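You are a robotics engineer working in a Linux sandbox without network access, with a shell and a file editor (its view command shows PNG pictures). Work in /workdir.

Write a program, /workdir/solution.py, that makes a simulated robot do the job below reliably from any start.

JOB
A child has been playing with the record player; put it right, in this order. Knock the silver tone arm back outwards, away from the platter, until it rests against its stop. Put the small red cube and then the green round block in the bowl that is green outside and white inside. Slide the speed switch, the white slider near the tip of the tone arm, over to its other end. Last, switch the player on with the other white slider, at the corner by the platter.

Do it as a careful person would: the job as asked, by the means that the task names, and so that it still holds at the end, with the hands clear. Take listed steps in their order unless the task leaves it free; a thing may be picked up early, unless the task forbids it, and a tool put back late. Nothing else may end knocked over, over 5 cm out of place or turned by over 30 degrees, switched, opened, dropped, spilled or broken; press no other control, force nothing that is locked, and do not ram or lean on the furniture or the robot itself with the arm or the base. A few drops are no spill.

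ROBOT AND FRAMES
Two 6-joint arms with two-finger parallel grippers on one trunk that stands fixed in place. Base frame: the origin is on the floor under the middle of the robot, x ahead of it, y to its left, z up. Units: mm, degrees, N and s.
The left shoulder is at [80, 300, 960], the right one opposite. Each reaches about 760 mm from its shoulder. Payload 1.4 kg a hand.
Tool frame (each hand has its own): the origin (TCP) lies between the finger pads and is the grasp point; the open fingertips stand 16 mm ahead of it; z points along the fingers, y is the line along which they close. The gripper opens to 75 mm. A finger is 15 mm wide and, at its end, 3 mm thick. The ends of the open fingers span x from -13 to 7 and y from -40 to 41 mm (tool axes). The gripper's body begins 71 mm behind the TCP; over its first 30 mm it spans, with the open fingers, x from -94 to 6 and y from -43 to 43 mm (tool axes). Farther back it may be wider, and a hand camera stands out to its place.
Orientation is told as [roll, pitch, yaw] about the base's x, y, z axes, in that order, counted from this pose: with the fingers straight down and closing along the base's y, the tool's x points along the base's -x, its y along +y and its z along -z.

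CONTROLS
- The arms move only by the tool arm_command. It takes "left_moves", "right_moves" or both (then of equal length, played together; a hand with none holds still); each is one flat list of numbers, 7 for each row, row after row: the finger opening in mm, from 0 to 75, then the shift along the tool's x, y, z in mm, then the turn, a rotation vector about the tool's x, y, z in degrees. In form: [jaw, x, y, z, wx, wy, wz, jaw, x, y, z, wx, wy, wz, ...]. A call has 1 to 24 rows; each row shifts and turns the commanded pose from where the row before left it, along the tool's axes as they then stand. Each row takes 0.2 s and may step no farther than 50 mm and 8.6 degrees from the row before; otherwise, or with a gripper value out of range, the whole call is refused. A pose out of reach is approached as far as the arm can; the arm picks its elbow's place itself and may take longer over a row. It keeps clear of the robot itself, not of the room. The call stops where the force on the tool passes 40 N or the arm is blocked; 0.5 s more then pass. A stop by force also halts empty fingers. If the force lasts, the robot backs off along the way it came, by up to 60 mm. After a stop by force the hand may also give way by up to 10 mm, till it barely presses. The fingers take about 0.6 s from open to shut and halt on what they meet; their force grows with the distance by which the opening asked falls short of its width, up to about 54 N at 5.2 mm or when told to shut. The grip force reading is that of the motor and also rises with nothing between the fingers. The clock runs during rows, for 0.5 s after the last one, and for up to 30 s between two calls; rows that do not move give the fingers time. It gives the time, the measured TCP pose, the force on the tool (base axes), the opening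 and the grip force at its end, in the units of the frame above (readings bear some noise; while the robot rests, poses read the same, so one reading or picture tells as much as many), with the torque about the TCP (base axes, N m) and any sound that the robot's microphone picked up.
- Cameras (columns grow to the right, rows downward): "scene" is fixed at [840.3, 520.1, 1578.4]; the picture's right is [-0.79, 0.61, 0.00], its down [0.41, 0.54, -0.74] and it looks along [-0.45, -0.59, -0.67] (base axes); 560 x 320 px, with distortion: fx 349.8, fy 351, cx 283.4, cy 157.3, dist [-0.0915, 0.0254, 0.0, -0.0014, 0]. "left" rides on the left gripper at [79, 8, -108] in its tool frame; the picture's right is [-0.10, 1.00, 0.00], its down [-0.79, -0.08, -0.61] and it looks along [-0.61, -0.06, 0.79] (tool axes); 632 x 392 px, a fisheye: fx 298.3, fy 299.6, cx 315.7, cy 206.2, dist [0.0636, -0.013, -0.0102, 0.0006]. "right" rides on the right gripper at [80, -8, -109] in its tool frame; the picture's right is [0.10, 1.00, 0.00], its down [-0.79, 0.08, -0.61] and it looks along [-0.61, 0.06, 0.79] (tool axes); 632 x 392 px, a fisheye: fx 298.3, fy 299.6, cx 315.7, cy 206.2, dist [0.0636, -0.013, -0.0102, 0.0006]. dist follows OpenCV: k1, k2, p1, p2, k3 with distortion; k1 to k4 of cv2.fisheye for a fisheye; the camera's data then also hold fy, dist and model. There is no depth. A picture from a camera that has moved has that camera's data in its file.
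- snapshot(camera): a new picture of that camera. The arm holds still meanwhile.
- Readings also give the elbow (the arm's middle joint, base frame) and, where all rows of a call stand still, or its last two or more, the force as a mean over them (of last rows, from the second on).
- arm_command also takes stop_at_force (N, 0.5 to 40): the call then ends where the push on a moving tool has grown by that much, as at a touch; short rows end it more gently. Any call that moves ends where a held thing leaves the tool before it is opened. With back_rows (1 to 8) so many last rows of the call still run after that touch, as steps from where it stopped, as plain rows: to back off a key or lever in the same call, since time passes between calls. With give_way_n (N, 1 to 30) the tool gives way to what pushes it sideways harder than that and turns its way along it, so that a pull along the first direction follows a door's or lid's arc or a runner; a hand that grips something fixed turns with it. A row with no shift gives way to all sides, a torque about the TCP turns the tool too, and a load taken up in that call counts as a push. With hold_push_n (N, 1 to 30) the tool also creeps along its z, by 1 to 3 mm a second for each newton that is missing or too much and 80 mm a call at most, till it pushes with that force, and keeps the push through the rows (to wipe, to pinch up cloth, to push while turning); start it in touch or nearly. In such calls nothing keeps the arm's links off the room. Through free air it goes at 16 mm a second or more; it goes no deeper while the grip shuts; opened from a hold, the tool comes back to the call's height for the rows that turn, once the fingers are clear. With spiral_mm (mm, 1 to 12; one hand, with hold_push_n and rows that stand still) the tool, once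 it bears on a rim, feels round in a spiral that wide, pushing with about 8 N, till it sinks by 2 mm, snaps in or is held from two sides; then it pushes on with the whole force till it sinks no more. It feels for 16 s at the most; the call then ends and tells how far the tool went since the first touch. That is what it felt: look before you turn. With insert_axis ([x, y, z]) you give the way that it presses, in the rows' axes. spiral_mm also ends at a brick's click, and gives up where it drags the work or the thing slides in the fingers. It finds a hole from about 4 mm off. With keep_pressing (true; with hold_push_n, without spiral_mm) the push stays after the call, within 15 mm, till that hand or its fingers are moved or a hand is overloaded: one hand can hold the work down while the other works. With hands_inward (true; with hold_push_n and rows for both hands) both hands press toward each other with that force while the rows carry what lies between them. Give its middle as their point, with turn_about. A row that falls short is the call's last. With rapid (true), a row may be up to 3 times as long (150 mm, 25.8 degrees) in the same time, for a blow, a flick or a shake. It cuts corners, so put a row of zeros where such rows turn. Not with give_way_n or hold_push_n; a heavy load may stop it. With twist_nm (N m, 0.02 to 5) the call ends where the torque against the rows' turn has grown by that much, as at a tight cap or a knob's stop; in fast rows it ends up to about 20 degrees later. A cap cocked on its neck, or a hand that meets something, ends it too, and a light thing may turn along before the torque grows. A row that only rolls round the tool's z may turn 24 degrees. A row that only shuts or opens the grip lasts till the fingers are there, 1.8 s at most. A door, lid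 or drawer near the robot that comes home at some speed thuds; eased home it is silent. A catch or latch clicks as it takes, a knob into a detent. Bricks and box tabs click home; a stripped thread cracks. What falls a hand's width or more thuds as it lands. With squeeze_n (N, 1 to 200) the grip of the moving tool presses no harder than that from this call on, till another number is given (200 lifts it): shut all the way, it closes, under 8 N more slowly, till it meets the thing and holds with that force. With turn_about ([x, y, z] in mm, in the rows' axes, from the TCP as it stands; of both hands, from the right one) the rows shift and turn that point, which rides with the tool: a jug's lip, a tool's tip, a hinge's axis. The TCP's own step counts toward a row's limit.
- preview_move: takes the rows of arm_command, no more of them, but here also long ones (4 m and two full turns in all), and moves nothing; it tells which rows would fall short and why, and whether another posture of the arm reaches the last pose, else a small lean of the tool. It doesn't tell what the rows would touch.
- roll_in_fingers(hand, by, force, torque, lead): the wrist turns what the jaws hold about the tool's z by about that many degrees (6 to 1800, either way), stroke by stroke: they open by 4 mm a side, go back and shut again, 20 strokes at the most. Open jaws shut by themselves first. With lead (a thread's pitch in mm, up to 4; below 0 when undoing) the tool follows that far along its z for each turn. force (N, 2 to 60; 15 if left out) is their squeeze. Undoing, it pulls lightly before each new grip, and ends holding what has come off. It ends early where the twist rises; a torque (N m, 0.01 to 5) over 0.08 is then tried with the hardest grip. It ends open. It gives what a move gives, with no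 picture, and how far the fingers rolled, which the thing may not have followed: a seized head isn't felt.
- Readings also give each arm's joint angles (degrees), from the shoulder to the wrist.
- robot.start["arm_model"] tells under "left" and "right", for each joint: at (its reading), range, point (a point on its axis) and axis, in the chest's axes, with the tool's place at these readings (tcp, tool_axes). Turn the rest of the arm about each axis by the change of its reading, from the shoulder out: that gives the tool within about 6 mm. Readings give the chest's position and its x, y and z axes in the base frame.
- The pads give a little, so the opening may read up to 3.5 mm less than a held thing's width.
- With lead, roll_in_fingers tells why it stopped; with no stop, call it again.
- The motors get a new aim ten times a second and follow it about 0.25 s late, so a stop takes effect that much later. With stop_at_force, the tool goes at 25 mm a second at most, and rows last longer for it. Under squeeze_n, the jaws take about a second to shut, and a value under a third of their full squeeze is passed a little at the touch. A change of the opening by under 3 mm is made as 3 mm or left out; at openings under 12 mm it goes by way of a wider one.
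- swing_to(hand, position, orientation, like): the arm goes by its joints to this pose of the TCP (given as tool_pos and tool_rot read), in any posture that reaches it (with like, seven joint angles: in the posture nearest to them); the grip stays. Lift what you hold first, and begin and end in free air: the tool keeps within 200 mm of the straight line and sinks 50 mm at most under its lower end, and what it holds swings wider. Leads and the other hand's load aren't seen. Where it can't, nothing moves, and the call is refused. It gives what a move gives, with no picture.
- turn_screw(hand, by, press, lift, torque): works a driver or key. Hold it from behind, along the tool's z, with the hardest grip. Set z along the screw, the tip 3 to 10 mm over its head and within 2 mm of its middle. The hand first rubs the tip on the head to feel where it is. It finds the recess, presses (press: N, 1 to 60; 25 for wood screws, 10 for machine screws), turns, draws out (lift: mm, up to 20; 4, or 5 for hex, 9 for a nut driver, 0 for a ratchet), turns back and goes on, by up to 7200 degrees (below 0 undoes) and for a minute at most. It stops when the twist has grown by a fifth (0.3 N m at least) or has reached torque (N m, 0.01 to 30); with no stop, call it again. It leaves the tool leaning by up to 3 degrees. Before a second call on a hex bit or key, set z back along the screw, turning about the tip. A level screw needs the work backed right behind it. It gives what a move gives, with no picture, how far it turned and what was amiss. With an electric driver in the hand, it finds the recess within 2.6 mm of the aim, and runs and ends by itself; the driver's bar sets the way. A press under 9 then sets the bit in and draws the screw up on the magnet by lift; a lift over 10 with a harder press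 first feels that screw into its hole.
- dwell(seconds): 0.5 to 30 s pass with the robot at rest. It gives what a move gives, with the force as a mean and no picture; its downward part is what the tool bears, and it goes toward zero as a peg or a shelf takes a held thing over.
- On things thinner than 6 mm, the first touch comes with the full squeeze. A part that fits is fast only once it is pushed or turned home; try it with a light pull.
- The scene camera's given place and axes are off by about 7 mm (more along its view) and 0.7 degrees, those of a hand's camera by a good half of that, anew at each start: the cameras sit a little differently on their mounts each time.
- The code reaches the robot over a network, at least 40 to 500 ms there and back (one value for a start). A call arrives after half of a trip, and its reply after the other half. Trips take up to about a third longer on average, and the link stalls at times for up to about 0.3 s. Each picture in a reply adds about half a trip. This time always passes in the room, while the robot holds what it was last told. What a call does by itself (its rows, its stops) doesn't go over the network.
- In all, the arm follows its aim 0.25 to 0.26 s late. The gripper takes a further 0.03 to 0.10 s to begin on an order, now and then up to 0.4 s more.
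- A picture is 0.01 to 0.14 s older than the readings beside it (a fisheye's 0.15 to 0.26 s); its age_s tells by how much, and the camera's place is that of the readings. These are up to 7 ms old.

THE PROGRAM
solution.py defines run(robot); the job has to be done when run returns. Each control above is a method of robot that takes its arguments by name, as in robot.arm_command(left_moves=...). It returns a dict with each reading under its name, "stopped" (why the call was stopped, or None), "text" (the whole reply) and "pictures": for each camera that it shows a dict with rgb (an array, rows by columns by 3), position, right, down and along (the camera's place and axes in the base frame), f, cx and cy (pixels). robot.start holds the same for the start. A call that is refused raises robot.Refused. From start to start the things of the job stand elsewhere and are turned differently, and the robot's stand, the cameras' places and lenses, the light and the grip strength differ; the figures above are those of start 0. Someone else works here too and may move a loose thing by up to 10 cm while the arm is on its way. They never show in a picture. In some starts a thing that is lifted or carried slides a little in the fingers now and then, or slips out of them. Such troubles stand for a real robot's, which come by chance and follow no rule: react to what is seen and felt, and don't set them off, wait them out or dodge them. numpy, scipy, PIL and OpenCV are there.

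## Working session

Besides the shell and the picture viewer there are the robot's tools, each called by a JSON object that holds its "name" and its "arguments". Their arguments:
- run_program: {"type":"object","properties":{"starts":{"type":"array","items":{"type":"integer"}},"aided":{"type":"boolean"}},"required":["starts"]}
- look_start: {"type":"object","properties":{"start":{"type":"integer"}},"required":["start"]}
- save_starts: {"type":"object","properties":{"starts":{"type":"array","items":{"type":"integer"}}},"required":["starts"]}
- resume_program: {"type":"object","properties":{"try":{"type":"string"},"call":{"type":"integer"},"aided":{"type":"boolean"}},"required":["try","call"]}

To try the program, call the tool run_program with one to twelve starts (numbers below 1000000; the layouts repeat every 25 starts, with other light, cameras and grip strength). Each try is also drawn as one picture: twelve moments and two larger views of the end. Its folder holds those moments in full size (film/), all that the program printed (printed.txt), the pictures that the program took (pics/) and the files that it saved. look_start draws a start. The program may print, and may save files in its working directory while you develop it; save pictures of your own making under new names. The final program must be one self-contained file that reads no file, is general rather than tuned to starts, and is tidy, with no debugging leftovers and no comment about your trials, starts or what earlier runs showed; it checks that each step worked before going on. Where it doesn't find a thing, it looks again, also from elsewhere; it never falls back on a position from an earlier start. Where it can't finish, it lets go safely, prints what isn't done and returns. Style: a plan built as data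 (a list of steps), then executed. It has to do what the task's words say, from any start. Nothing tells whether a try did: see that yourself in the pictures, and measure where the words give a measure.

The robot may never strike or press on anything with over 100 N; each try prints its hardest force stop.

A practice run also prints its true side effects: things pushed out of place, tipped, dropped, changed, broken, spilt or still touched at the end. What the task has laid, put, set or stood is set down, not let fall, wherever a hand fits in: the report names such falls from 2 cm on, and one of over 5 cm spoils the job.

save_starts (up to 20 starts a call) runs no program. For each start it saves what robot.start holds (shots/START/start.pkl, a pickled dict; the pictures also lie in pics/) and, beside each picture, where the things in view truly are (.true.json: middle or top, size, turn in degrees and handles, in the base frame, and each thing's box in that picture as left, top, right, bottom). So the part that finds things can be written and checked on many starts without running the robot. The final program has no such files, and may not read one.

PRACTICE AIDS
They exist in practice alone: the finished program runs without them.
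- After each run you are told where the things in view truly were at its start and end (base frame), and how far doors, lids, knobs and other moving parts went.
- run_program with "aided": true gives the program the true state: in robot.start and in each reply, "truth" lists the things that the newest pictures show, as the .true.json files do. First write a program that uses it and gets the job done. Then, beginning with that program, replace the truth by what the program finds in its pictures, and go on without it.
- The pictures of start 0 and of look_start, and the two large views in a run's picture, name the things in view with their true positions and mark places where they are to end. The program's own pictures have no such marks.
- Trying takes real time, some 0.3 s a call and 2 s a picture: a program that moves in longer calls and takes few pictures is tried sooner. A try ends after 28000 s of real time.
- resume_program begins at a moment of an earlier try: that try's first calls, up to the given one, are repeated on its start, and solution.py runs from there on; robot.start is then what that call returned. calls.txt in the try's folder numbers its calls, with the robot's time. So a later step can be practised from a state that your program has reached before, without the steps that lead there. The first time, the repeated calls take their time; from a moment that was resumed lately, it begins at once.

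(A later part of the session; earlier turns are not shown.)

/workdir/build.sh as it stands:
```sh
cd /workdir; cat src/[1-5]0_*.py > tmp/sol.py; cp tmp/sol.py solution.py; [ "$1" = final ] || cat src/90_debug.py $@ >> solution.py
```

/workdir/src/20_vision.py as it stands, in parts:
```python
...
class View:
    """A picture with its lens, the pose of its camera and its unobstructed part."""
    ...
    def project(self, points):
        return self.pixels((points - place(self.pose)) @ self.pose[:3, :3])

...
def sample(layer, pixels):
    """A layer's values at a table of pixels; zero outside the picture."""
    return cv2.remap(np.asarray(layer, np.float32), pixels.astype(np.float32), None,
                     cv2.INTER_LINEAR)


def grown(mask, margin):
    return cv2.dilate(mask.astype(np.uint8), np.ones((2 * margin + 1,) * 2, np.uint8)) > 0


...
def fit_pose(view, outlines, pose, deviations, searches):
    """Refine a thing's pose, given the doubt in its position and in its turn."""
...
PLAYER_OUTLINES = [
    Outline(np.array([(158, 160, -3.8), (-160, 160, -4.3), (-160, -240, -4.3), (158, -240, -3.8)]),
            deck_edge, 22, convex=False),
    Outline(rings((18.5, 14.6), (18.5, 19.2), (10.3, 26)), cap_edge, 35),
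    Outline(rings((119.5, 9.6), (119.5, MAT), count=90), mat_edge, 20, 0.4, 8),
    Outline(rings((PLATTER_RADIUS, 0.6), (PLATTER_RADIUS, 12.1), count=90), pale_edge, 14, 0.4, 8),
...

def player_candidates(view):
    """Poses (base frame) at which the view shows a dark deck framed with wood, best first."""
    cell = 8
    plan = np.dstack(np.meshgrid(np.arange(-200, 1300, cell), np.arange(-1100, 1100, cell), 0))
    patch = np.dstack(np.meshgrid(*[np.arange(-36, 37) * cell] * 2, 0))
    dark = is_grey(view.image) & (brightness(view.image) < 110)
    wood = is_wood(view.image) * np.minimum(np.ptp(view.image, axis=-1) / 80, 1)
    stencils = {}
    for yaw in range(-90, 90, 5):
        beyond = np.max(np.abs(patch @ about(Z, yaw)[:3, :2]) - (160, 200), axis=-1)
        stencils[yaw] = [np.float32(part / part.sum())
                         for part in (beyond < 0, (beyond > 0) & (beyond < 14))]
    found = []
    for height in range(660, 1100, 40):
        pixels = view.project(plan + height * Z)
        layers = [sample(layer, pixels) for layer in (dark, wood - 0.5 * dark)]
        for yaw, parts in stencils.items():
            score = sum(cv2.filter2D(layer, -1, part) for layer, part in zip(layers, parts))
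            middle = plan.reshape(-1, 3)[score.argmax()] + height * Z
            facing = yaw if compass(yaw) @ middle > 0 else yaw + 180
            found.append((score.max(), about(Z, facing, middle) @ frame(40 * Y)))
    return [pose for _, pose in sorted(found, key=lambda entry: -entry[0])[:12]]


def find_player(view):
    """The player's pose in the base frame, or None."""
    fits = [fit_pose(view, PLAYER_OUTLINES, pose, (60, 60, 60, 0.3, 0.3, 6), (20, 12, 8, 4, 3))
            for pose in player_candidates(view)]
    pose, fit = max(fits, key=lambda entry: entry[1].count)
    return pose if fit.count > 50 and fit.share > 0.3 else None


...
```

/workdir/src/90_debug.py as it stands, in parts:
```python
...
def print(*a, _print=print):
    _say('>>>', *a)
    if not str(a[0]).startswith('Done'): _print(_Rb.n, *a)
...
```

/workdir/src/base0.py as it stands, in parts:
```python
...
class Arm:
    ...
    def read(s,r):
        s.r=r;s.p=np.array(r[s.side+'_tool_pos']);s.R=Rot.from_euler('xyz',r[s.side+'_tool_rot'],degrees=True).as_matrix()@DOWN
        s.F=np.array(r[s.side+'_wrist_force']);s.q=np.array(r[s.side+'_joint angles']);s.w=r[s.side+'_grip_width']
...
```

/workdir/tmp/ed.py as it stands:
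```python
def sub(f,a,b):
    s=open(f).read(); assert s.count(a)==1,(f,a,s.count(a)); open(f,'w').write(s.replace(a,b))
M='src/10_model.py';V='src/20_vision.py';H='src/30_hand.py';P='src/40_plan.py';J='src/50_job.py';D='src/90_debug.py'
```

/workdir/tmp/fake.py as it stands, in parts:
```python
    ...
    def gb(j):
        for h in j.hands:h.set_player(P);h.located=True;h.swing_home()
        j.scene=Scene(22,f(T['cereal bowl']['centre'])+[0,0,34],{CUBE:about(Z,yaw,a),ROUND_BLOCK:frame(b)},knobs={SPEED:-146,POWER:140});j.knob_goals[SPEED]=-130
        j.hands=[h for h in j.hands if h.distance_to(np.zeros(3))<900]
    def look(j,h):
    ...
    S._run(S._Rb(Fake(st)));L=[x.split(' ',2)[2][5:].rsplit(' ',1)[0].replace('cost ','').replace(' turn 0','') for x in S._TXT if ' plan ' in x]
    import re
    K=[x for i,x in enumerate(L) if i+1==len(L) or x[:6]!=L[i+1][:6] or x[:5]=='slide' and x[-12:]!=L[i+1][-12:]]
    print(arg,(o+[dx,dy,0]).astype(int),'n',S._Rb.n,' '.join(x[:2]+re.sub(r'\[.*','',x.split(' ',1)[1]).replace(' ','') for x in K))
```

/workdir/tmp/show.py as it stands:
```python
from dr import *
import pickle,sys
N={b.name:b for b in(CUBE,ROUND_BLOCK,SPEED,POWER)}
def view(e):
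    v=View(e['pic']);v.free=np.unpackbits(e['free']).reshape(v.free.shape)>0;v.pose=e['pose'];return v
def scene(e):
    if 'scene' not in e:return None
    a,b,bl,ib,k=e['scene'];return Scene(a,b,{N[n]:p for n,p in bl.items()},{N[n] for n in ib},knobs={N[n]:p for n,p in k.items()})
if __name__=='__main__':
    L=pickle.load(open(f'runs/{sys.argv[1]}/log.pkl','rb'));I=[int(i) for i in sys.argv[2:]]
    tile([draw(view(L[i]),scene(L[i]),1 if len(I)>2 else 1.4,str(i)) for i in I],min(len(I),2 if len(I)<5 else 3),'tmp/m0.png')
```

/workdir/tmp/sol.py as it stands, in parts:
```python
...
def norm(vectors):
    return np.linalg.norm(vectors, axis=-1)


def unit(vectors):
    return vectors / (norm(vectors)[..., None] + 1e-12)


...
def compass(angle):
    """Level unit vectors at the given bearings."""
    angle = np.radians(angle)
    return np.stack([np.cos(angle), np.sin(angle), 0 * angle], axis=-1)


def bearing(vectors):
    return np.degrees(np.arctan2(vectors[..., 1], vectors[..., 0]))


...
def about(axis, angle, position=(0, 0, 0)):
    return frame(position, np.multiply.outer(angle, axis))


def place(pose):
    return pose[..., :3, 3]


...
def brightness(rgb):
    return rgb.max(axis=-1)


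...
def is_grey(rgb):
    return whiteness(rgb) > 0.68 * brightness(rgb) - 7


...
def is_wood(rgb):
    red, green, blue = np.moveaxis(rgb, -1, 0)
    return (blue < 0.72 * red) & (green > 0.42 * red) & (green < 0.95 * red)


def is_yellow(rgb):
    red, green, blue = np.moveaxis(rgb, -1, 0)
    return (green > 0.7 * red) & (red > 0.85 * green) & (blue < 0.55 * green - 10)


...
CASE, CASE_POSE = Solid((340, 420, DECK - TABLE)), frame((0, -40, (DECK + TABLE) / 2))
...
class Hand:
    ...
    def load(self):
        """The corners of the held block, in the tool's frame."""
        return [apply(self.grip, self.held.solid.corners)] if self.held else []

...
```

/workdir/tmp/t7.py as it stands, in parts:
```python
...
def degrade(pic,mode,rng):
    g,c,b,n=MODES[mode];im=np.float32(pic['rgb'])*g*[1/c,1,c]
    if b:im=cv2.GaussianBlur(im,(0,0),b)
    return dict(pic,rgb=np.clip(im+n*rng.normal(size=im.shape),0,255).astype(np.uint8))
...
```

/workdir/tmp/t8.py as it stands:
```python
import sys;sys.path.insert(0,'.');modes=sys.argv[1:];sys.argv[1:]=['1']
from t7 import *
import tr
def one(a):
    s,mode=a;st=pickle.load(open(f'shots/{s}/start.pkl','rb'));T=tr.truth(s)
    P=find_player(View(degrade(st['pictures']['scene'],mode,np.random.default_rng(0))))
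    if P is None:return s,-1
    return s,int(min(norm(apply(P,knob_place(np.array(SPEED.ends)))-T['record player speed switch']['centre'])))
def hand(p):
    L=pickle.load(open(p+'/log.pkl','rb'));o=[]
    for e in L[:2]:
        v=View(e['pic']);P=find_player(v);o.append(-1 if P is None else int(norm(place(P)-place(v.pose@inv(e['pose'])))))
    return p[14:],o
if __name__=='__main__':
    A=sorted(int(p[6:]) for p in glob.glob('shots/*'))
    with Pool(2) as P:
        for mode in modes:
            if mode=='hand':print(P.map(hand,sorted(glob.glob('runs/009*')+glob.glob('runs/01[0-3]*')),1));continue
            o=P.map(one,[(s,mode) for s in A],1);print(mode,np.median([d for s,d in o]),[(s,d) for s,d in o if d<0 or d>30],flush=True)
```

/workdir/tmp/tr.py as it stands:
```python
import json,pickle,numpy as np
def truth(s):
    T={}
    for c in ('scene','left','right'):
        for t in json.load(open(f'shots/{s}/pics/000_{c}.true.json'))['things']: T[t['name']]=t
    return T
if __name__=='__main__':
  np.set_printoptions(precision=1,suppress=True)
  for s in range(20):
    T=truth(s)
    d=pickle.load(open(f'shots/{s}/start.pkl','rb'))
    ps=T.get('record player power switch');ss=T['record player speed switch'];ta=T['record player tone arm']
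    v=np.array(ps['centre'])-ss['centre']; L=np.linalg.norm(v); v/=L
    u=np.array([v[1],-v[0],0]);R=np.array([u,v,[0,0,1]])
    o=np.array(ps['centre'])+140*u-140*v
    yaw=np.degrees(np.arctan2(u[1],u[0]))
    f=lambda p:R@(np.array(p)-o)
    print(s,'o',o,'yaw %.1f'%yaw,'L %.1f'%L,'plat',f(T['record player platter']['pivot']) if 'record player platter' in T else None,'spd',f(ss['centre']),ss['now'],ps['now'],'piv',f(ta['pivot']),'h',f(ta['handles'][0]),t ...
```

View /workdir/tmp/m0.png

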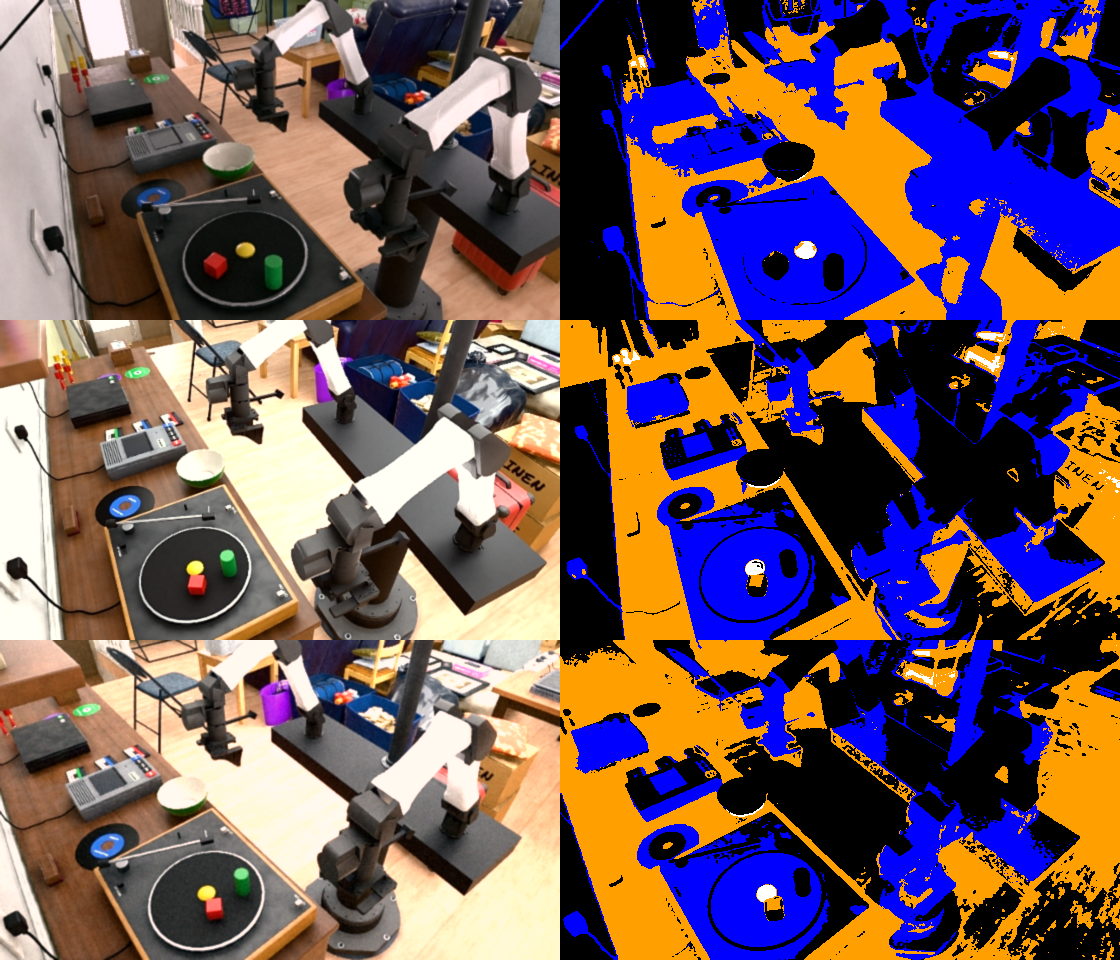

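```bash
cd /workdir && export OMP_NUM_THREADS=1 OPENBLAS_NUM_THREADS=1; cat > tmp/x.py <<'E'
from ed import *
s=open(V).read();i=s.index('def player_candidates');j=s.index('def find_player')
s=s[:i]+'''def player_candidates(view):
    """Poses (base frame) that show a dark deck in a wooden frame, with a yellow cap on it."""
    cell = 8
    plan = np.dstack(np.meshgrid(np.arange(-200, 1300, cell), np.arange(-1100, 1100, cell), 0))
    patch = np.dstack(np.meshgrid(*[np.arange(-38, 39) * cell] * 2, 0))
    dark = is_grey(view.image) & (brightness(view.image) < 125)
    wood = is_wood(view.image) * np.minimum(np.ptp(view.image, axis=-1) / 80, 1)
    stencils = {}
    for yaw in range(-90, 91, 5):
        local = patch @ about(Z, yaw)[:3, :2] - place(CASE_POSE)[:2]
        beyond = np.max(np.abs(local) - (160, 200), axis=-1)
        stencils[yaw] = [np.float32(part / part.sum())
                         for part in (beyond < 0, (beyond > 0) & (beyond < 14))]
    found = []
    for height in range(660, 1100, 40):
        pixels = view.project(plan + height * Z)
        layers = [sample(layer, pixels) for layer in (dark, wood - 0.5 * dark)]
        cap = sample(is_yellow(view.image), view.project(plan + (height + 20) * Z))
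        likely = 0.5 * grown(cv2.blur(cap, (3, 3)) > 0.6, 2) - (norm(plan[..., :2]) > 1000)
        for yaw, parts in stencils.items():
            score = likely + sum(map(cv2.filter2D, layers, (-1, -1), parts))
            found.append((score.max(), about(Z, yaw, plan.reshape(-1, 3)[score.argmax()] + height * Z)))
    return [pose for _, pose in sorted(found, key=lambda entry: -entry[0])[:12]]


'''+s[j:]
open(V,'w').write(s)
E
python3 tmp/x.py; sh build.sh; time python3 tmp/t8.py wb hand dark bright blur
```

```text
wb 11.0 [(217, 300)]
[('0', [7, 7]), ('1', [21, 5]), ('18', [16, 5]), ('5', [0, 0]), ('2', [8, 15]), ('4', [2, 2]), ('6', [4, 1]), ('7', [4, 0]), ('8', [2, 14]), ('9', [2, 2]), ('10', [2, 2]), ('11', [13, 21]), ('12', [2, 23]), ('13', [0, 5]), ('14', [2, 5]), ('15', [2, 11]), ('16', [22, 12]), ('17', [25, 14]), ('19', [2, 46]), ('28', [1, 12]), ('26', [19, 5]), ('38', [1, 14])]
dark 11.0 []
bright 11.0 []
blur 11.0 []
real	6m53.743s
user	13m26.108s
sys	0m1.042s
```

```bash
cd /workdir && cat > tmp/x.py <<'E'
import sys;sys.path.insert(0,'.');sys.argv[1:]=['1']
from t7 import *
import tr,dr
np.set_printoptions(precision=0,suppress=True,linewidth=200)
for s,mode in((217,'wb'),):
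    st=pickle.load(open(f'shots/{s}/start.pkl','rb'));v=View(degrade(st['pictures']['scene'],mode,np.random.default_rng(0)));T=tr.truth(s)
    print(s,T['record player platter']['centre'])
    for p in player_candidates(v):
        q,f=fit_pose(v,PLAYER_OUTLINES,p,(60,60,60,.3,.3,6),(20,12,8,4,3));print('  ',place(p),round(bearing(p[:3,0])),place(q),f.count,round(f.share,2))
    im=v.image;m=np.zeros_like(im);m[is_wood(im)]=(255,160,0);m[is_grey(im)&(brightness(im)<125)]=(0,0,255);m[is_yellow(im)]=255
cv2.imwrite('tmp/m0.png',np.clip(np.hstack([im,m]),0,255).astype('uint8')[...,::-1])
E
python3 tmp/x.py
```

```text
217 [704.0, 90.0, 871.0]
   [696.  92. 860.] 0 [694. 104. 878.] 131 0.6
   [688. 132. 900.] 0 [694. 104. 878.] 132 0.61
   [688. 132. 900.] -5 [694. 104. 878.] 131 0.6
   [688. 148. 940.] 0 [694. 104. 878.] 132 0.61
   [680. 132. 900.] 5 [694. 104. 878.] 132 0.61
   [680. 156. 940.] -5 [694. 104. 878.] 132 0.61
   [704. 124. 900.] -10 [694. 104. 878.] 131 0.6
   [704. 100. 860.] -5 [694. 104. 878.] 131 0.6
   [672. 164. 940.] 5 [694. 104. 878.] 132 0.61
   [ 632.  220. 1020.] -90 [627. 178. 990.] 67 0.26
   [672. 164. 940.] -10 [694. 104. 878.] 133 0.61
   [728. 100. 860.] -90 [694. 103. 878.] 136 0.61
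```

View /workdir/tmp/m0.png

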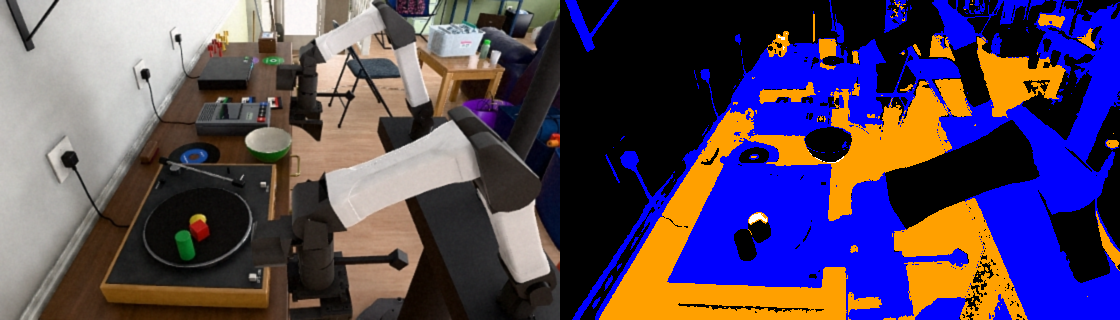

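```bash
cd /workdir && export OMP_NUM_THREADS=1 OPENBLAS_NUM_THREADS=1; cat > tmp/x.py <<'E'
from ed import *
sub(V,'''            score = likely + sum(map(cv2.filter2D, layers, (-1, -1), parts))
            found.append((score.max(), about(Z, yaw, plan.reshape(-1, 3)[score.argmax()] + height * Z)))
''','''            faces_robot = unit(plan) @ compass(yaw) > 0.65
            score = faces_robot * (likely + sum(map(cv2.filter2D, layers, (-1, -1), parts)))
            middle = plan.reshape(-1, 3)[score.argmax()] + height * Z
            found.append((score.max(), about(Z, yaw, middle)))
''')
E
python3 tmp/x.py; sh build.sh; time python3 tmp/t8.py wb hand; cat > tmp/x.py <<'E'
import sys;sys.argv[1:]=['7:50:100']
exec(open('tmp/fake.py').read().replace("    import re\n","    print(*[x for x in S._TXT if ' plan ' in x][:22],sep='\\n');break\n"))
E
python3 tmp/x.py | tail -12
```

```text
wb 11.0 []
[('0', [7, 7]), ('1', [4, 5]), ('18', [16, 5]), ('5', [0, 0]), ('2', [8, 15]), ('4', [2, 2]), ('6', [4, 1]), ('7', [4, 0]), ('8', [2, 14]), ('9', [2, 2]), ('10', [2, 2]), ('11', [13, 21]), ('12', [2, 23]), ('13', [0, 5]), ('14', [2, 5]), ('15', [2, 11]), ('16', [50, 12]), ('17', [25, 14]), ('19', [2, 46]), ('28', [1, 12]), ('26', [19, 5]), ('38', [1, 14])]
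21|58 plan plan_grasp cost 10.1 turn 0 l[-68.2,30.7,36.0]h-10 t60 0.6s
22|61 plan plan_grasp cost 8.6 turn 0 l[-68.2,30.7,36.0]h-10 t60 0.5s
25|68 plan plan_deck_drop cost 8.8 turn 0 l[-112.2,-130.8,18.0]h10 t60 0.4s
26|72 plan plan_deck_drop cost 7.3 turn 0 l[-112.2,-130.8,18.0]h10 t60 0.4s
35|89 plan plan_grasp cost 10.0 turn 0 l[-112.2,-130.7,2.0]h10 t60 1.6s
36|90 plan plan_grasp cost 10.0 turn 0 l[-112.2,-130.7,2.0]h10 t60 1.6s
39|98 plan plan_deck_drop cost 8.8 turn 0 l[-112.2,-130.7,18.0]h10 t60 0.5s
40|99 plan plan_deck_drop cost 7.3 turn 0 l[-112.2,-130.7,18.0]h10 t60 0.5s
50|120 plan plan_grasp cost 11.5 turn 0 l[-112.2,-130.7,2.0]h10 t60 1.6s
51|124 plan plan_grasp cost 10.0 turn 0 l[-112.2,-130.7,2.0]h10 t60 1.6s
54|131 plan plan_deck_drop cost 8.8 turn 0 l[-112.2,-130.7,18.0]h10 t60 0.4s
55|132 plan plan_deck_drop cost 7.3 turn 0 l[-112.2,-130.7,18.0]h10 t60 0.5s
real	3m1.508s
user	5m54.569s
sys	0m0.752s
```

```bash
cd /workdir && sed -i 's/h.distance_to(np.zeros(3))<900/h.distance_to(np.array([j.scene.whereabouts(t) for t in(SPEED,POWER,BOWL)])).min()<700/' tmp/fake.py && python3 tmp/fake.py 7:50:100 3:50:100 203:50:-50 && sh build.sh
```

```text
7:50:100 [749 283 860] n 61 to3.7l gr15.5turn140l pl3.5l gr14.3turn70l pl3.5l gr8.6l bo73.4l gr8.6l bo14.3l sl1.9l sl1.5l
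3:50:100 [722 335 874] n 61 to3.2l gr11.4turn-100l pl3.0l gr7.5l bo58.4l gr9.7turn10l pl1.5l gr5.1l bo7.0l sl1.6l
203:50:-50 [ 691 -358  876] n 49 to3.2r gr3.3r bo4.4r gr1.0r bo4.9r sl2.1r sl8.6r
```

{"name": "run_program", "arguments": {"starts": [203,309,112,109,217]}}

```text
start 203: the program ran to its end; ended at 244 s after 88 calls; force stops 0; side effects: none; picture: runs/018_start203/film.png
truly, at the start (base frame, mm): record player tone arm middle [565.0, -468.0, 905.0], turned to 22.0 degrees (shut 0.0, open 47.0); cube block middle [630.0, -387.0, 906.0], turned 58.0 degrees; cereal bowl middle [318.0, -537.0, 840.0], turned 71.0 degrees; round block middle [641.0, -213.0, 921.0], turned 169.0 degrees; record player speed switch middle [441.0, -335.0, 880.0], slid to 16.0 (shut 0.0, open 16.0); record player power switch middle [620.0, -112.0, 880.0], slid to 0.0 (shut 0.0, open 16.0); cassette recorder record button middle [234.0, -648.0, 864.0], slid to -0.0 (shut 0.0, open 3.0); cassette recorder rewind button middle [215.0, -672.0, 864.0], slid to -0.0 (shut 0.0, open 3.0); cassette recorder play button middle [197.0, -695.0, 864.0], slid to -0.0 (shut 0.0, open 3.0); cassette recorder stop button middle [178.0, -718.0, 864.0], slid to -0.0 (shut 0.0, open 3.0); cassette recorder eject button middle [159.0, -742.0, 864.0], slid to -0.0 (shut 0.0, open 3.0); cassette recorder middle [278.0, -761.0, 834.0], turned -129.0 degrees; cassette recorder lid middle [289.0, -770.0, 865.0], turned to 0.4 degrees (shut 0.0, open 95.0); cassette middle [60.0, -809.0, 811.0], turned -123.0 degrees; sideboard tape top drawer middle [322.0, -664.0, 668.0], slid to 0.0 (shut 0.0, open 350.0); cassette middle [145.0, -878.0, 811.0], turned -123.0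 degrees
truly, at the end (base frame, mm): record player tone arm middle [543.0, -486.0, 905.0], turned to 0.0 degrees (shut 0.0, open 47.0); cube block middle [335.0, -554.0, 834.0], turned 47.0 degrees; cereal bowl middle [318.0, -538.0, 840.0], turned 71.0 degrees; round block middle [305.0, -525.0, 844.0], turned 115.0 degrees; record player speed switch middle [451.0, -322.0, 880.0], slid to 0.0 (shut 0.0, open 16.0); record player power switch middle [610.0, -124.0, 880.0], slid to 16.0 (shut 0.0, open 16.0); cassette recorder record button middle [234.0, -648.0, 864.0], slid to -0.0 (shut 0.0, open 3.0); cassette recorder rewind button middle [215.0, -672.0, 864.0], slid to -0.0 (shut 0.0, open 3.0); cassette recorder play button middle [197.0, -695.0, 864.0], slid to -0.0 (shut 0.0, open 3.0); cassette recorder stop button middle [178.0, -718.0, 864.0], slid to -0.0 (shut 0.0, open 3.0); cassette recorder eject button middle [159.0, -742.0, 864.0], slid to -0.0 (shut 0.0, open 3.0); cassette recorder lid middle [289.0, -770.0, 865.0], turned to 0.4 degrees (shut 0.0, open 95.0); cassette recorder middle [278.0, -761.0, 834.0], turned -129.0 degrees; vinyl record middle [496.0, -666.0, 807.0], turned -99.0 degrees; cassette middle [60.0, -809.0, 811.0], turned -123.0 degrees; cassette middle [145.0, -878.0, 811.0], turned -123.0 degrees
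truly, parts that move: record player tone arm turns from 0 (shut) to 47 (open) degrees: 22 at the start, -0 to 22 on the way, 0 at the end; record player speed switch slides from 0 (shut) to 16 (open) mm: 16 at the start, -0 to 16 on the way, 0 at the end; record player power switch slides from 0 (shut) to 16 (open) mm: 0 at the start, 0 to 16 on the way, 16 at the end; cassette recorder record button slides from 0 (shut) to 3 (open) mm: -0 at the start, -0 to -0 on the way, -0 at the end; cassette recorder rewind button slides from 0 (shut) to 3 (open) mm: -0 at the start, -0 to -0 on the way, -0 at the end; cassette recorder play button slides from 0 (shut) to 3 (open) mm: -0 at the start, -0 to -0 on the way, -0 at the end; cassette recorder stop button slides from 0 (shut) to 3 (open) mm: -0 at the start, -0 to -0 on the way, -0 at the end; cassette recorder eject button slides from 0 (shut) to 3 (open) mm: -0 at the start, -0 to -0 on the way, -0 at the end
88 pics 21 cpu 23

start 309: the program ran to its end; ended at 332 s after 123 calls; force stops 0; side effects: none; picture: runs/018_start309/film.png
truly, at the start (base frame, mm): record player tone arm middle [739.0, -124.0, 889.0], turned to 22.0 degrees (shut 0.0, open 47.0); cube block middle [745.0, 54.0, 891.0], turned 172.0 degrees; cereal bowl middle [557.0, -321.0, 825.0], turned -16.0 degrees; round block middle [737.0, 143.0, 906.0], turned -125.0 degrees; record player speed switch middle [559.0, -97.0, 865.0], slid to 16.0 (shut 0.0, open 16.0); record player power switch middle [561.0, 189.0, 865.0], slid to 0.0 (shut 0.0, open 16.0); cassette recorder record button middle [592.0, -471.0, 849.0], slid to -0.0 (shut 0.0, open 3.0); cassette recorder rewind button middle [592.0, -501.0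, 849.0], slid to -0.0 (shut 0.0, open 3.0); cassette recorder play button middle [592.0, -531.0, 849.0], slid to -0.0 (shut 0.0, open 3.0); cassette recorder stop button middle [592.0, -561.0, 849.0], slid to -0.0 (shut 0.0, open 3.0); cassette recorder eject button middle [592.0, -591.0, 849.0], slid to -0.0 (shut 0.0, open 3.0); sideboard tape top drawer middle [671.0, -429.0, 652.0], slid to 0.0 (shut 0.0, open 350.0); cassette recorder middle [697.0, -532.0, 818.0], turned -90.0 degrees; cassette recorder lid middle [711.0, -532.0, 849.0], turned to 0.4 degrees (shut 0.0, open 95.0); record player platter middle [700.0, 48.0, 868.0], turned to -0.0 degrees (shut 0.0, open 360.0); vinyl record middle [808.0, -322.0, 792.0], turned -60.0 degrees
truly, at the end (base frame, mm): record player tone arm middle [733.0, -152.0, 889.0], turned to 0.0 degrees (shut 0.0, open 47.0); cube block middle [574.0, -322.0, 817.0], turned -91.0 degrees; cereal bowl middle [557.0, -321.0, 825.0], turned -16.0 degrees; round block middle [538.0, -321.0, 829.0], turned 3.0 degrees; record player speed switch middle [559.0, -81.0, 865.0], slid to 0.0 (shut 0.0, open 16.0); record player power switch middle [560.0, 173.0, 865.0], slid to 16.0 (shut 0.0, open 16.0); cassette recorder record button middle [592.0, -471.0, 849.0], slid to -0.0 (shut 0.0, open 3.0); cassette recorder rewind button middle [592.0, -501.0, 849.0], slid to -0.0 (shut 0.0, open 3.0); cassette recorder play button middle [592.0, -531.0, 849.0], slid to -0.0 (shut 0.0, open 3.0); cassette recorder stop button middle [592.0, -561.0, 849.0], slid to -0.0 (shut 0.0, open 3.0); cassette recorder eject button middle [592.0, -591.0, 849.0], slid to -0.0 (shut 0.0, open 3.0); record player platter middle [700.0, 48.0, 868.0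], turned to 2839.9 degrees (shut 0.0, open 360.0); cassette recorder lid middle [711.0, -532.0, 849.0], turned to 0.4 degrees (shut 0.0, open 95.0); cassette recorder middle [697.0, -532.0, 818.0], turned -90.0 degrees
truly, parts that move: record player tone arm turns from 0 (shut) to 47 (open) degrees: 22 at the start, -0 to 22 on the way, 0 at the end; record player speed switch slides from 0 (shut) to 16 (open) mm: 16 at the start, -0 to 16 on the way, 0 at the end; record player power switch slides from 0 (shut) to 16 (open) mm: 0 at the start, 0 to 16 on the way, 16 at the end; cassette recorder record button slides from 0 (shut) to 3 (open) mm: -0 at the start, -0 to -0 on the way, -0 at the end; cassette recorder rewind button slides from 0 (shut) to 3 (open) mm: -0 at the start, -0 to -0 on the way, -0 at the end; cassette recorder play button slides from 0 (shut) to 3 (open) mm: -0 at the start, -0 to -0 on the way, -0 at the end; cassette recorder stop button slides from 0 (shut) to 3 (open) mm: -0 at the start, -0 to -0 on the way, -0 at the end; cassette recorder eject button slides from 0 (shut) to 3 (open) mm: -0 at the start, -0 to -0 on the way, -0 at the end
123 pics 27 cpu 40

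start 112: the program ran to its end; ended at 385 s after 146 calls; force stops 0; side effects: none; picture: runs/018_start112/film.png
truly, at the start (base frame, mm): record player tone arm middle [789.0, -65.0, 889.0], turned to 22.0 degrees (shut 0.0, open 47.0); cube block middle [680.0, 24.0, 891.0], turned 81.0 degrees; cereal bowl middle [652.0, -255.0, 825.0], turned 12.0 degrees; round block middle [804.0, 125.0, 906.0], turned 132.0 degrees; record player speed switch middle [608.0, -48.0, 865.0], slid to 16.0 (shut 0.0, open 16.0); record player power switch middle [594.0, 238.0, 865.0], slid to 0.0 (shut 0.0, open 16.0); cassette recorder record button middle [662.0, -420.0, 849.0], slid to -0.0 (shut 0.0, open 3.0); cassette recorder rewind button middle [663.0, -450.0, 849.0], slid to -0.0 (shut 0.0, open 3.0); cassette recorder play button middle [664.0, -480.0, 849.0], slid to -0.0 (shut 0.0, open 3.0); cassette recorder stop button middle [666.0, -509.0, 849.0], slid to -0.0 (shut 0.0, open 3.0); cassette recorder eject button middle [667.0, -539.0, 849.0], slid to -0.0 (shut 0.0, open 3.0); record player platter middle [741.0, 105.0, 869.0], turned to -0.0 degrees (shut 0.0, open 360.0); cassette recorder middle [769.0, -474.0, 819.0], turned -87.0 degrees; sideboard tape top drawer middle [738.0, -373.0, 652.0], slid to 0.0 (shut 0.0, open 350.0); cassette recorder lid middle [784.0, -474.0, 850.0], turned to 0.4 degrees (shut 0.0, open 95.0); record player middle [743.0, 65.0, 836.0], turned -87.0 degrees
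truly, at the end (base frame, mm): record player tone arm middle [785.0, -93.0, 889.0], turned to 0.0 degrees (shut 0.0, open 47.0); cube block middle [670.0, -254.0, 814.0], turned 10.0 degrees; cereal bowl middle [654.0, -255.0, 825.0], turned 13.0 degrees; round block middle [636.0, -256.0, 829.0], turned -164.0 degrees; record player speed switch middle [607.0, -32.0, 865.0], slid to 0.0 (shut 0.0, open 16.0); record player power switch middle [595.0, 222.0, 865.0], slid to 16.0 (shut 0.0, open 16.0); cassette recorder record button middle [662.0, -420.0, 849.0], slid to -0.0 (shut 0.0, open 3.0); cassette recorder rewind button middle [663.0, -450.0, 849.0], slid to -0.0 (shut 0.0, open 3.0); cassette recorder play button middle [664.0, -480.0, 849.0], slid to -0.0 (shut 0.0, open 3.0); cassette recorder stop button middle [666.0, -509.0, 849.0], slid to -0.0 (shut 0.0, open 3.0); cassette recorder eject button middle [667.0, -539.0, 849.0], slid to -0.0 (shut 0.0, open 3.0); record player platter middle [741.0, 105.0, 869.0], turned to 2684.6 degrees (shut 0.0, open 360.0); cassette recorder lid middle [784.0, -474.0, 850.0], turned to 0.4 degrees (shut 0.0, open 95.0); cassette recorder middle [769.0, -474.0, 819.0], turned -87.0 degrees; record player middle [743.0, 65.0, 836.0], turned -87.0 degrees
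truly, parts that move: record player tone arm turns from 0 (shut) to 47 (open) degrees: 22 at the start, -0 to 22 on the way, 0 at the end; record player speed switch slides from 0 (shut) to 16 (open) mm: 16 at the start, -0 to 16 on the way, 0 at the end; record player power switch slides from 0 (shut) to 16 (open) mm: 0 at the start, 0 to 16 on the way, 16 at the end; cassette recorder record button slides from 0 (shut) to 3 (open) mm: -0 at the start, -0 to -0 on the way, -0 at the end; cassette recorder rewind button slides from 0 (shut) to 3 (open) mm: -0 at the start, -0 to -0 on the way, -0 at the end; cassette recorder play button slides from 0 (shut) to 3 (open) mm: -0 at the start, -0 to -0 on the way, -0 at the end; cassette recorder stop button slides from 0 (shut) to 3 (open) mm: -0 at the start, -0 to -0 on the way, -0 at the end; cassette recorder eject button slides from 0 (shut) to 3 (open) mm: -0 at the start, -0 to -0 on the way, -0 at the end
146 pics 33 cpu 44

start 109: the program ran to its end; ended at 1669 s after 673 calls; force stops 0; side effects: none; picture: runs/018_start109/film.png
truly, at the start (base frame, mm): record player tone arm middle [789.0, -74.0, 895.0], turned to 22.0 degrees (shut 0.0, open 47.0); cube block middle [795.0, 104.0, 897.0], turned 172.0 degrees; cereal bowl middle [607.0, -271.0, 831.0], turned -16.0 degrees; round block middle [788.0, 193.0, 912.0], turned -125.0 degrees; record player speed switch middle [609.0, -47.0, 871.0], slid to 16.0 (shut 0.0, open 16.0); record player power switch middle [611.0, 239.0, 871.0], slid to 0.0 (shut 0.0, open 16.0); cassette recorder record button middle [642.0, -421.0, 855.0], slid to -0.0 (shut 0.0, open 3.0); cassette recorder rewind button middle [642.0,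 -451.0, 855.0], slid to -0.0 (shut 0.0, open 3.0); cassette recorder play button middle [642.0, -481.0, 855.0], slid to -0.0 (shut 0.0, open 3.0); cassette recorder stop button middle [642.0, -511.0, 855.0], slid to -0.0 (shut 0.0, open 3.0); cassette recorder eject button middle [642.0, -541.0, 855.0], slid to -0.0 (shut 0.0, open 3.0); cassette recorder middle [747.0, -482.0, 825.0], turned -90.0 degrees; sideboard tape top drawer middle [721.0, -379.0, 659.0], slid to 0.0 (shut 0.0, open 350.0); record player platter middle [750.0, 98.0, 875.0], turned to -0.0 degrees (shut 0.0, open 360.0); cassette recorder lid middle [761.0, -482.0, 856.0], turned to 0.4 degrees (shut 0.0, open 95.0); cassette middle [606.0, -656.0, 802.0], turned -85.0 degrees
truly, at the end (base frame, mm): record player tone arm middle [784.0, -102.0, 895.0], turned to 0.0 degrees (shut 0.0, open 47.0); cube block middle [616.0, -262.0, 820.0], turned -98.0 degrees; cereal bowl middle [608.0, -272.0, 831.0], turned -14.0 degrees; round block middle [619.0, -294.0, 827.0], turned 71.0 degrees; record player speed switch middle [609.0, -31.0, 871.0], slid to 0.0 (shut 0.0, open 16.0); record player power switch middle [611.0, 223.0, 871.0], slid to 16.0 (shut 0.0, open 16.0); cassette recorder record button middle [642.0, -421.0, 855.0], slid to -0.0 (shut 0.0, open 3.0); cassette recorder rewind button middle [642.0, -451.0, 855.0], slid to -0.0 (shut 0.0, open 3.0); cassette recorder play button middle [642.0, -481.0, 855.0], slid to -0.0 (shut 0.0, open 3.0); cassette recorder stop button middle [642.0, -511.0, 855.0], slid to -0.0 (shut 0.0, open 3.0); cassette recorder eject button middle [642.0, -541.0, 855.0], slid to -0.0 (shut 0.0, open 3.0); record player platter middle [750.0, 98.0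, 875.0], turned to 2588.0 degrees (shut 0.0, open 360.0); cassette recorder lid middle [761.0, -482.0, 856.0], turned to 0.4 degrees (shut 0.0, open 95.0); cassette recorder middle [747.0, -482.0, 825.0], turned -90.0 degrees
truly, parts that move: record player tone arm turns from 0 (shut) to 47 (open) degrees: 22 at the start, -0 to 22 on the way, 0 at the end; record player speed switch slides from 0 (shut) to 16 (open) mm: 16 at the start, -0 to 16 on the way, 0 at the end; record player power switch slides from 0 (shut) to 16 (open) mm: 0 at the start, 0 to 16 on the way, 16 at the end; cassette recorder record button slides from 0 (shut) to 3 (open) mm: -0 at the start, -0 to -0 on the way, -0 at the end; cassette recorder rewind button slides from 0 (shut) to 3 (open) mm: -0 at the start, -0 to -0 on the way, -0 at the end; cassette recorder play button slides from 0 (shut) to 3 (open) mm: -0 at the start, -0 to -0 on the way, -0 at the end; cassette recorder stop button slides from 0 (shut) to 3 (open) mm: -0 at the start, -0 to -0 on the way, -0 at the end; cassette recorder eject button slides from 0 (shut) to 3 (open) mm: -0 at the start, -0 to -0 on the way, -0 at the end
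145 Trouble: the hand could not be lined up with its work.
273 Trouble: the hand could not be lined up with its work.
401 Trouble: the hand could not be lined up with its work.
527 Trouble: the hand could not be lined up with its work.
673 pics 153 cpu 205

start 217: the program ran to its end; ended at 283 s after 114 calls; force stops 0; side effects: none; picture: runs/018_start217/film.png
truly, at the start (base frame, mm): record player tone arm middle [740.0, -83.0, 891.0], turned to 22.0 degrees (shut 0.0, open 47.0); cube block middle [690.0, 131.0, 893.0], turned 44.0 degrees; cereal bowl middle [555.0, -282.0, 827.0], turned 174.0 degrees; round block middle [706.0, 187.0, 908.0], turned 131.0 degrees; record player speed switch middle [560.0, -53.0, 867.0], slid to 16.0 (shut 0.0, open 16.0); record player power switch middle [567.0, 233.0, 867.0], slid to 0.0 (shut 0.0, open 16.0); cassette recorder record button middle [587.0, -427.0, 851.0], slid to -0.0 (shut 0.0, open 3.0); cassette recorder rewind button middle [586.0, -457.0, 851.0], slid to -0.0 (shut 0.0, open 3.0); cassette recorder play button middle [585.0, -487.0, 851.0], slid to -0.0 (shut 0.0, open 3.0); cassette recorder stop button middle [585.0, -517.0, 851.0], slid to -0.0 (shut 0.0, open 3.0); cassette recorder eject button middle [584.0, -547.0, 851.0], slid to -0.0 (shut 0.0, open 3.0); cassette recorder middle [690.0, -490.0, 821.0], turned -91.0 degrees; cassette recorder lid middle [704.0, -490.0, 852.0], turned to 0.4 degrees (shut 0.0, open 95.0); sideboard tape top drawer middle [666.0, -386.0, 654.0], slid to 0.0 (shut 0.0, open 350.0); record player platter middle [704.0, 90.0, 871.0], turned to -0.0 degrees (shut 0.0, open 360.0); record player middle [703.0, 50.0, 838.0],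 turned -91.0 degrees
truly, at the end (base frame, mm): record player tone arm middle [733.0, -111.0, 891.0], turned to 0.0 degrees (shut 0.0, open 47.0); cube block middle [574.0, -284.0, 818.0], turned 0.0 degrees; cereal bowl middle [557.0, -282.0, 827.0], turned 175.0 degrees; round block middle [541.0, -284.0, 831.0], turned 83.0 degrees; record player speed switch middle [561.0, -37.0, 867.0], slid to 0.0 (shut 0.0, open 16.0); record player power switch middle [567.0, 217.0, 867.0], slid to 16.0 (shut 0.0, open 16.0); cassette recorder record button middle [587.0, -427.0, 851.0], slid to -0.0 (shut 0.0, open 3.0); cassette recorder rewind button middle [586.0, -457.0, 851.0], slid to -0.0 (shut 0.0, open 3.0); cassette recorder play button middle [585.0, -487.0, 851.0], slid to -0.0 (shut 0.0, open 3.0); cassette recorder stop button middle [585.0, -517.0, 851.0], slid to -0.0 (shut 0.0, open 3.0); cassette recorder eject button middle [584.0, -547.0, 851.0], slid to -0.0 (shut 0.0, open 3.0); record player platter middle [704.0, 90.0, 871.0], turned to 2618.3 degrees (shut 0.0, open 360.0); cassette recorder lid middle [704.0, -490.0, 852.0], turned to 0.4 degrees (shut 0.0, open 95.0); cassette recorder middle [690.0, -490.0, 821.0], turned -91.0 degrees; record player middle [703.0, 50.0, 838.0], turned -91.0 degrees
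truly, parts that move: record player tone arm turns from 0 (shut) to 47 (open) degrees: 22 at the start, -0 to 22 on the way, 0 at the end; record player speed switch slides from 0 (shut) to 16 (open) mm: 16 at the start, -0 to 16 on the way, 0 at the end; record player power switch slides from 0 (shut) to 16 (open) mm: 0 at the start, 0 to 16 on the way, 16 at the end; cassette recorder record button slides from 0 (shut) to 3 (open) mm: -0 at the start, -0 to -0 on the way, -0 at the end; cassette recorder rewind button slides from 0 (shut) to 3 (open) mm: -0 at the start, -0 to -0 on the way, -0 at the end; cassette recorder play button slides from 0 (shut) to 3 (open) mm: -0 at the start, -0 to -0 on the way, -0 at the end; cassette recorder stop button slides from 0 (shut) to 3 (open) mm: -0 at the start, -0 to -0 on the way, -0 at the end; cassette recorder eject button slides from 0 (shut) to 3 (open) mm: -0 at the start, -0 to -0 on the way, -0 at the end
114 pics 25 cpu 26
```

```bash
cd /workdir && python3 tmp/sm.py runs/018_start{203,309,112,217} | cut -c1-400; sed -n 22,62p runs/018_start109/log.txt | cut -c1-170; grep -o 'red\[[^]]*\]' runs/018_start109/log.txt | awk 'NR%8==0' | tr '\n' ' '
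```

```text
018_start203 rep 0 w 29.0 28.7 push [1, 3, 2] #1:17/0.94 | 82|220    SCENE sees arm-0.5 gre[-124.5,-378.8,-28.3]y85 up1.00 IN red[-84.8,-380.9,-43.0]y81 up0.95 IN
018_start309 rep 1 w 29.1 29.1 28.3 push [1, 3, 4] | 
018_start112 rep 3 w 29.1 29.1 28.8 28.2 push [1, 2, 3] #11:100/0.39 | 
018_start217 rep 1 w 29.3 29.0 29.0 28.4 push [5, 2, 3] | #4d[-11.1,-8.2,-1.1]; 27grip[0.9,-0.5,2.7]; #6d[14.6,12.2,-1.1]; #12d[-7.2,-9.4,2.9]; #14d[13.4,12.2,-0.3]
16|46    sees arm-0.3 gre[36.6,94.3,44.9]y65 up1.00 red[42.1,3.8,30.0]y73 up1.00 speed-147.1
16|46 >>> Done: knock the tone arm back to its stop.
16|46 plan plan_grasp cost 11.6 turn 170 l[-44.8,4.9,36.0]h-27 t56 0.4s
16|46 plan plan_platter_stroke cost 5.4 turn 0 l[-72.6,84.9,31.4]h-10 t44 0.5s
16|46 plan plan_platter_stroke cost 5.4 turn 0 l[-72.6,84.9,31.4]h-10 t44 0.5s
17|52   move r [-309.9,-403.8,186.3]h1 t43 miss [0.1,0.2,0.5] F[1.9,0.5,1.1] w75.1
18|56   move l [-118.6,93.4,116.4]h-10 t44 miss [0.0,-1.4,-0.9] F[-8.0,1.4,-3.2] w0.0
19|56  look#5 l [-119.9,90.7,114.0]h-10 t44 d [-1.3,-1.3,-1.5] 0.5 239 0.65
19|56    sees gre[37.6,94.6,44.9]y5 up1.00 red[44.5,5.9,29.8]y84 up1.00 speed-146.5
19|56 plan plan_platter_stroke cost 5.4 turn 0 l[-83.6,75.1,31.4]h-12 t44 0.5s
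20|59   move l [-107.8,80.2,76.4]h-12 t44 miss [-0.5,-0.3,0.6] F[-0.1,-0.3,2.5] w0.0
21|59  look#6 l [-107.9,79.8,76.4]h-12 t44 d [0.4,-0.1,-0.6] 0.1 260 0.67
21|59    sees gre[38.8,94.8,44.8]y1 up1.00 power139.6 red[43.4,4.9,30.1]y59 up1.00 speed-145.4
21|59 plan plan_platter_stroke cost 3.9 turn 0 l[-83.6,75.1,31.4]h-12 t44 0.5s
22|64   move l [-86.3,75.7,36.4]h-12 t44 miss [1.4,0.9,1.1] F[-0.4,0.2,1.2] w0.0
23|66   move l [-83.6,75.1,31.4]h-12 t44 miss [-2.8,-0.0,0.4] F[-1.0,-0.2,4.8] w0.0
25|72   move l [-110.4,-20.6,31.4]h-21 t44 miss [0.0,-1.8,0.8] F[-6.6,3.1,2.3] w0.0
26|74   relax [-108.9,-24.0,34.0]h-21 t45 F[4.6,-1.6,1.1] w0.0
27|77   move l [-132.0,-15.2,79.0]h-21 t45 miss [1.0,-0.3,-3.0] F[7.9,-1.9,0.6] w0.0
28|77  look#7 l [-130.4,-15.0,74.1]h-21 t45 d [0.6,0.5,-1.9] 0.3 263 0.65
28|77    sees gre[-59.8,81.8,45.0]y2 up1.00 red[20.6,41.2,29.8]y50 up1.00 speed-145.0
28|77 plan plan_grasp cost 10.4 turn 110 l[-48.5,6.3,35.8]h-20 t56 0.4s
28|77 plan plan_platter_stroke cost 6.2 turn 0 l[-101.9,51.9,30.8]h-14 t48 0.5s
28|77 plan plan_platter_stroke cost 6.2 turn 0 l[-101.9,51.9,30.8]h-14 t48 0.5s
29|81   move l [-125.9,57.9,75.8]h-14 t48 miss [0.1,0.7,-2.9] F[5.2,-0.1,-0.3] w0.0
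30|81  look#8 l [-126.4,56.0,72.7]h-14 t48 d [-0.6,-2.6,-0.2] 0.3 259 0.65
30|81    sees gre[-59.1,81.7,44.7]y4 up1.00 power139.6 red[20.5,39.1,30.0]y84 up1.00 speed-143.8
30|81 plan plan_platter_stroke cost 4.7 turn 0 l[-102.0,51.9,30.8]h-14 t48 0.5s
31|86   move l [-104.6,52.5,35.8]h-14 t48 miss [-0.9,0.7,-2.1] F[-6.3,1.3,-0.5] w0.0
32|87   move l [-102.0,51.9,30.8]h-14 t48 miss [-1.8,-2.3,-1.1] F[-5.5,2.4,3.2] w0.0
34|93   move l [-102.4,-44.8,30.8]h-22 t48 miss [-0.7,-2.3,-0.6] F[-8.0,4.1,2.4] w0.0
35|95   relax [-100.8,-48.0,31.9]h-23 t48 F[3.5,-0.9,1.6] w0.0
36|98   move l [-123.7,-38.5,76.9]h-23 t48 miss [1.0,-0.2,-1.3] F[7.6,-2.9,0.6] w0.0
37|98  look#9 l [-122.1,-35.8,75.5]h-22 t48 d [0.6,2.8,-0.1] 0.4 256 0.62
37|98    sees gre[-60.3,81.6,44.8]y89 up1.00 red[20.4,41.3,29.8]y49 up1.00 speed-145.8
37|98 plan plan_grasp cost 10.4 turn 110 l[-48.6,6.1,35.8]h-21 t56 0.3s
37|98 plan plan_platter_stroke cost 4.7 turn 0 l[-102.0,51.9,30.8]h-14 t48 0.5s
37|98 plan plan_platter_stroke cost 4.7 turn 0 l[-102.0,51.9,30.8]h-14 t48 0.5s
38|102   move l [-126.0,57.9,75.8]h-14 t48 miss [-0.5,-1.4,-1.8] F[6.7,-1.7,0.3] w0.0
39|102  look#10 l [-126.5,53.7,74.0]h-15 t48 d [-0.0,-2.8,0.0] 0.4 248 0.63
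39|102    sees gre[-59.6,81.9,44.7]y77 up1.00 power139.5 red[19.3,37.8,29.8]y69 up1.00 speed-143.7
red[20.6,41.2,29.8] red[20.8,41.3,29.8] red[20.4,41.5,29.8] red[20.3,41.5,29.9] red[20.3,38.3,30.0] red[19.8,38.6,30.0] red[20.0,38.3,30.0] red[18.5,41.5,29.9] red[20.8,41.2,29.8] red[20.8,41.1,29.8] red[19.7,41.6,29.9] red[20.3,37.8,30.0] red[20.7,38.6,30.0] red[20.4,37.8,30.0] red[14.3,43.1,29.9] red[-43.9,5.4,30.1] 
```

```bash
cd /workdir && grep -A1 'look#' runs/018_start217/log.txt | grep -v '^--' | head -32 | cut -c1-170; python3 tmp/show.py 018_start217 0 3 4 6
```

```text
3|6  look#0 l [-269.6,201.1,179.0]h2 t36 d [-11.2,13.9,-1.1] 7.0 199 0.75
3|6    sees gre[-0.6,97.1,44.9]y89 up1.00 red[-15.4,41.3,29.9]y46 up1.00
4|6  look#1 r [-254.7,-393.2,196.9]h-1 t45 d [-12.3,15.3,20.2] 3.5 161 0.71
4|6    sees arm21.1 bowl[-138.0,-373.0,-4.1] gre[-0.7,96.0,45.0]y89 up1.00 red[-17.3,40.7,30.0]y55 up1.00
6|14  look#2 l [-109.8,-80.2,118.2]h-29 t52 d [-0.2,2.9,-1.7] 0.8 151 0.64
6|14    sees bowl[-139.4,-375.6,-3.0] gre[0.6,97.8,45.0]y2 up1.00 red[-13.6,41.3,29.3]y47 up1.00 speed-145.2
8|17  look#3 l [-90.9,-91.5,78.0]h-30 t52 d [0.0,-0.3,0.5] 0.1 146 0.53
8|17    sees red[-13.8,41.5,29.9]y46 up1.00 speed-145.6
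20|50  look#4 l [-177.9,-93.8,185.3]h-32 t39 d [-11.1,-8.2,-1.1] 1.2 112 0.51
20|50    sees arm-0.4 bowl[-140.4,-375.7,-3.2] gre[0.8,96.9,44.8]y90 up1.00 red[-14.4,41.0,29.8]y45 up1.00 speed-145.3
22|56  look#5 l [-41.9,53.4,86.6]h-31 t48 d [-2.4,-3.3,1.3] 0.4 164 0.47
22|56    sees gre[0.0,97.4,44.9]y7 up1.00 red[-14.0,40.3,29.2]y44 up1.00 speed-148.1
27|70  look#6 l [-118.4,-104.6,63.6]h-29 t48 d [14.6,12.2,-1.1] 1.4 203 0.63
27|70    sees gre[5.1,100.2,45.0]y89 up1.00 speed-146.4
29|73  look#7 l [-134.0,-116.0,60.8]h-30 t47 d [0.8,0.6,-0.5] 0.2 221 0.69
29|73    sees speed-145.8
38|101  look#8 r [-135.5,-178.7,100.5]h60 t39 d [-1.9,-4.1,-1.2] 0.9 182 0.65
38|101    sees arm-0.0 gre[-0.4,96.4,45.0]y9 up1.00 red[-108.3,-132.7,12.2]y60 up1.00 speed-146.4
40|103  look#9 r [-124.0,-156.3,62.3]h60 t40 d [-0.4,-0.3,-0.8] 0.1 174 0.62
40|103    sees red[-108.4,-132.6,11.9]y61 up1.00 speed-146.7
46|120  look#10 r [-139.2,-370.8,45.5]h4 t39 d [-0.4,5.6,1.4] 0.6 113 0.54
46|120    sees bowl[-138.8,-372.1,-2.3] speed-147.0
53|138  look#11 r [-182.3,-370.3,146.9]h3 t23 d [0.6,-3.2,-0.9] 0.3 187 0.73
53|138    sees bowl[-137.6,-373.8,-2.7] gre[-0.8,96.0,45.0]y2 up1.00 red[-122.1,-375.2,-45.8]y2 up1.00 IN
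56|145  look#12 l [-56.7,92.3,147.8]h-10 t48 d [-7.2,-9.4,2.9] 1.2 144 0.60
56|145    sees gre[0.1,97.1,44.6]y88 up1.00
58|147  look#13 l [-31.0,94.2,104.3]h-9 t47 d [-4.1,-7.0,-1.8] 0.8 123 0.47
58|147    sees gre[-0.7,97.7,45.0]y85 up1.00
63|162  look#14 l [-135.4,-90.3,86.1]h-28 t48 d [13.4,12.2,-0.3] 1.9 173 0.57
63|162    sees bowl[-136.1,-377.6,-3.3] speed-146.0
71|184  look#15 r [-151.3,-133.7,128.6]h29 t39 d [-0.2,-1.7,0.1] 0.5 210 0.68
71|184    sees arm-0.0 gre[-108.8,-106.7,26.6]y74 up1.00 speed-146.1
```

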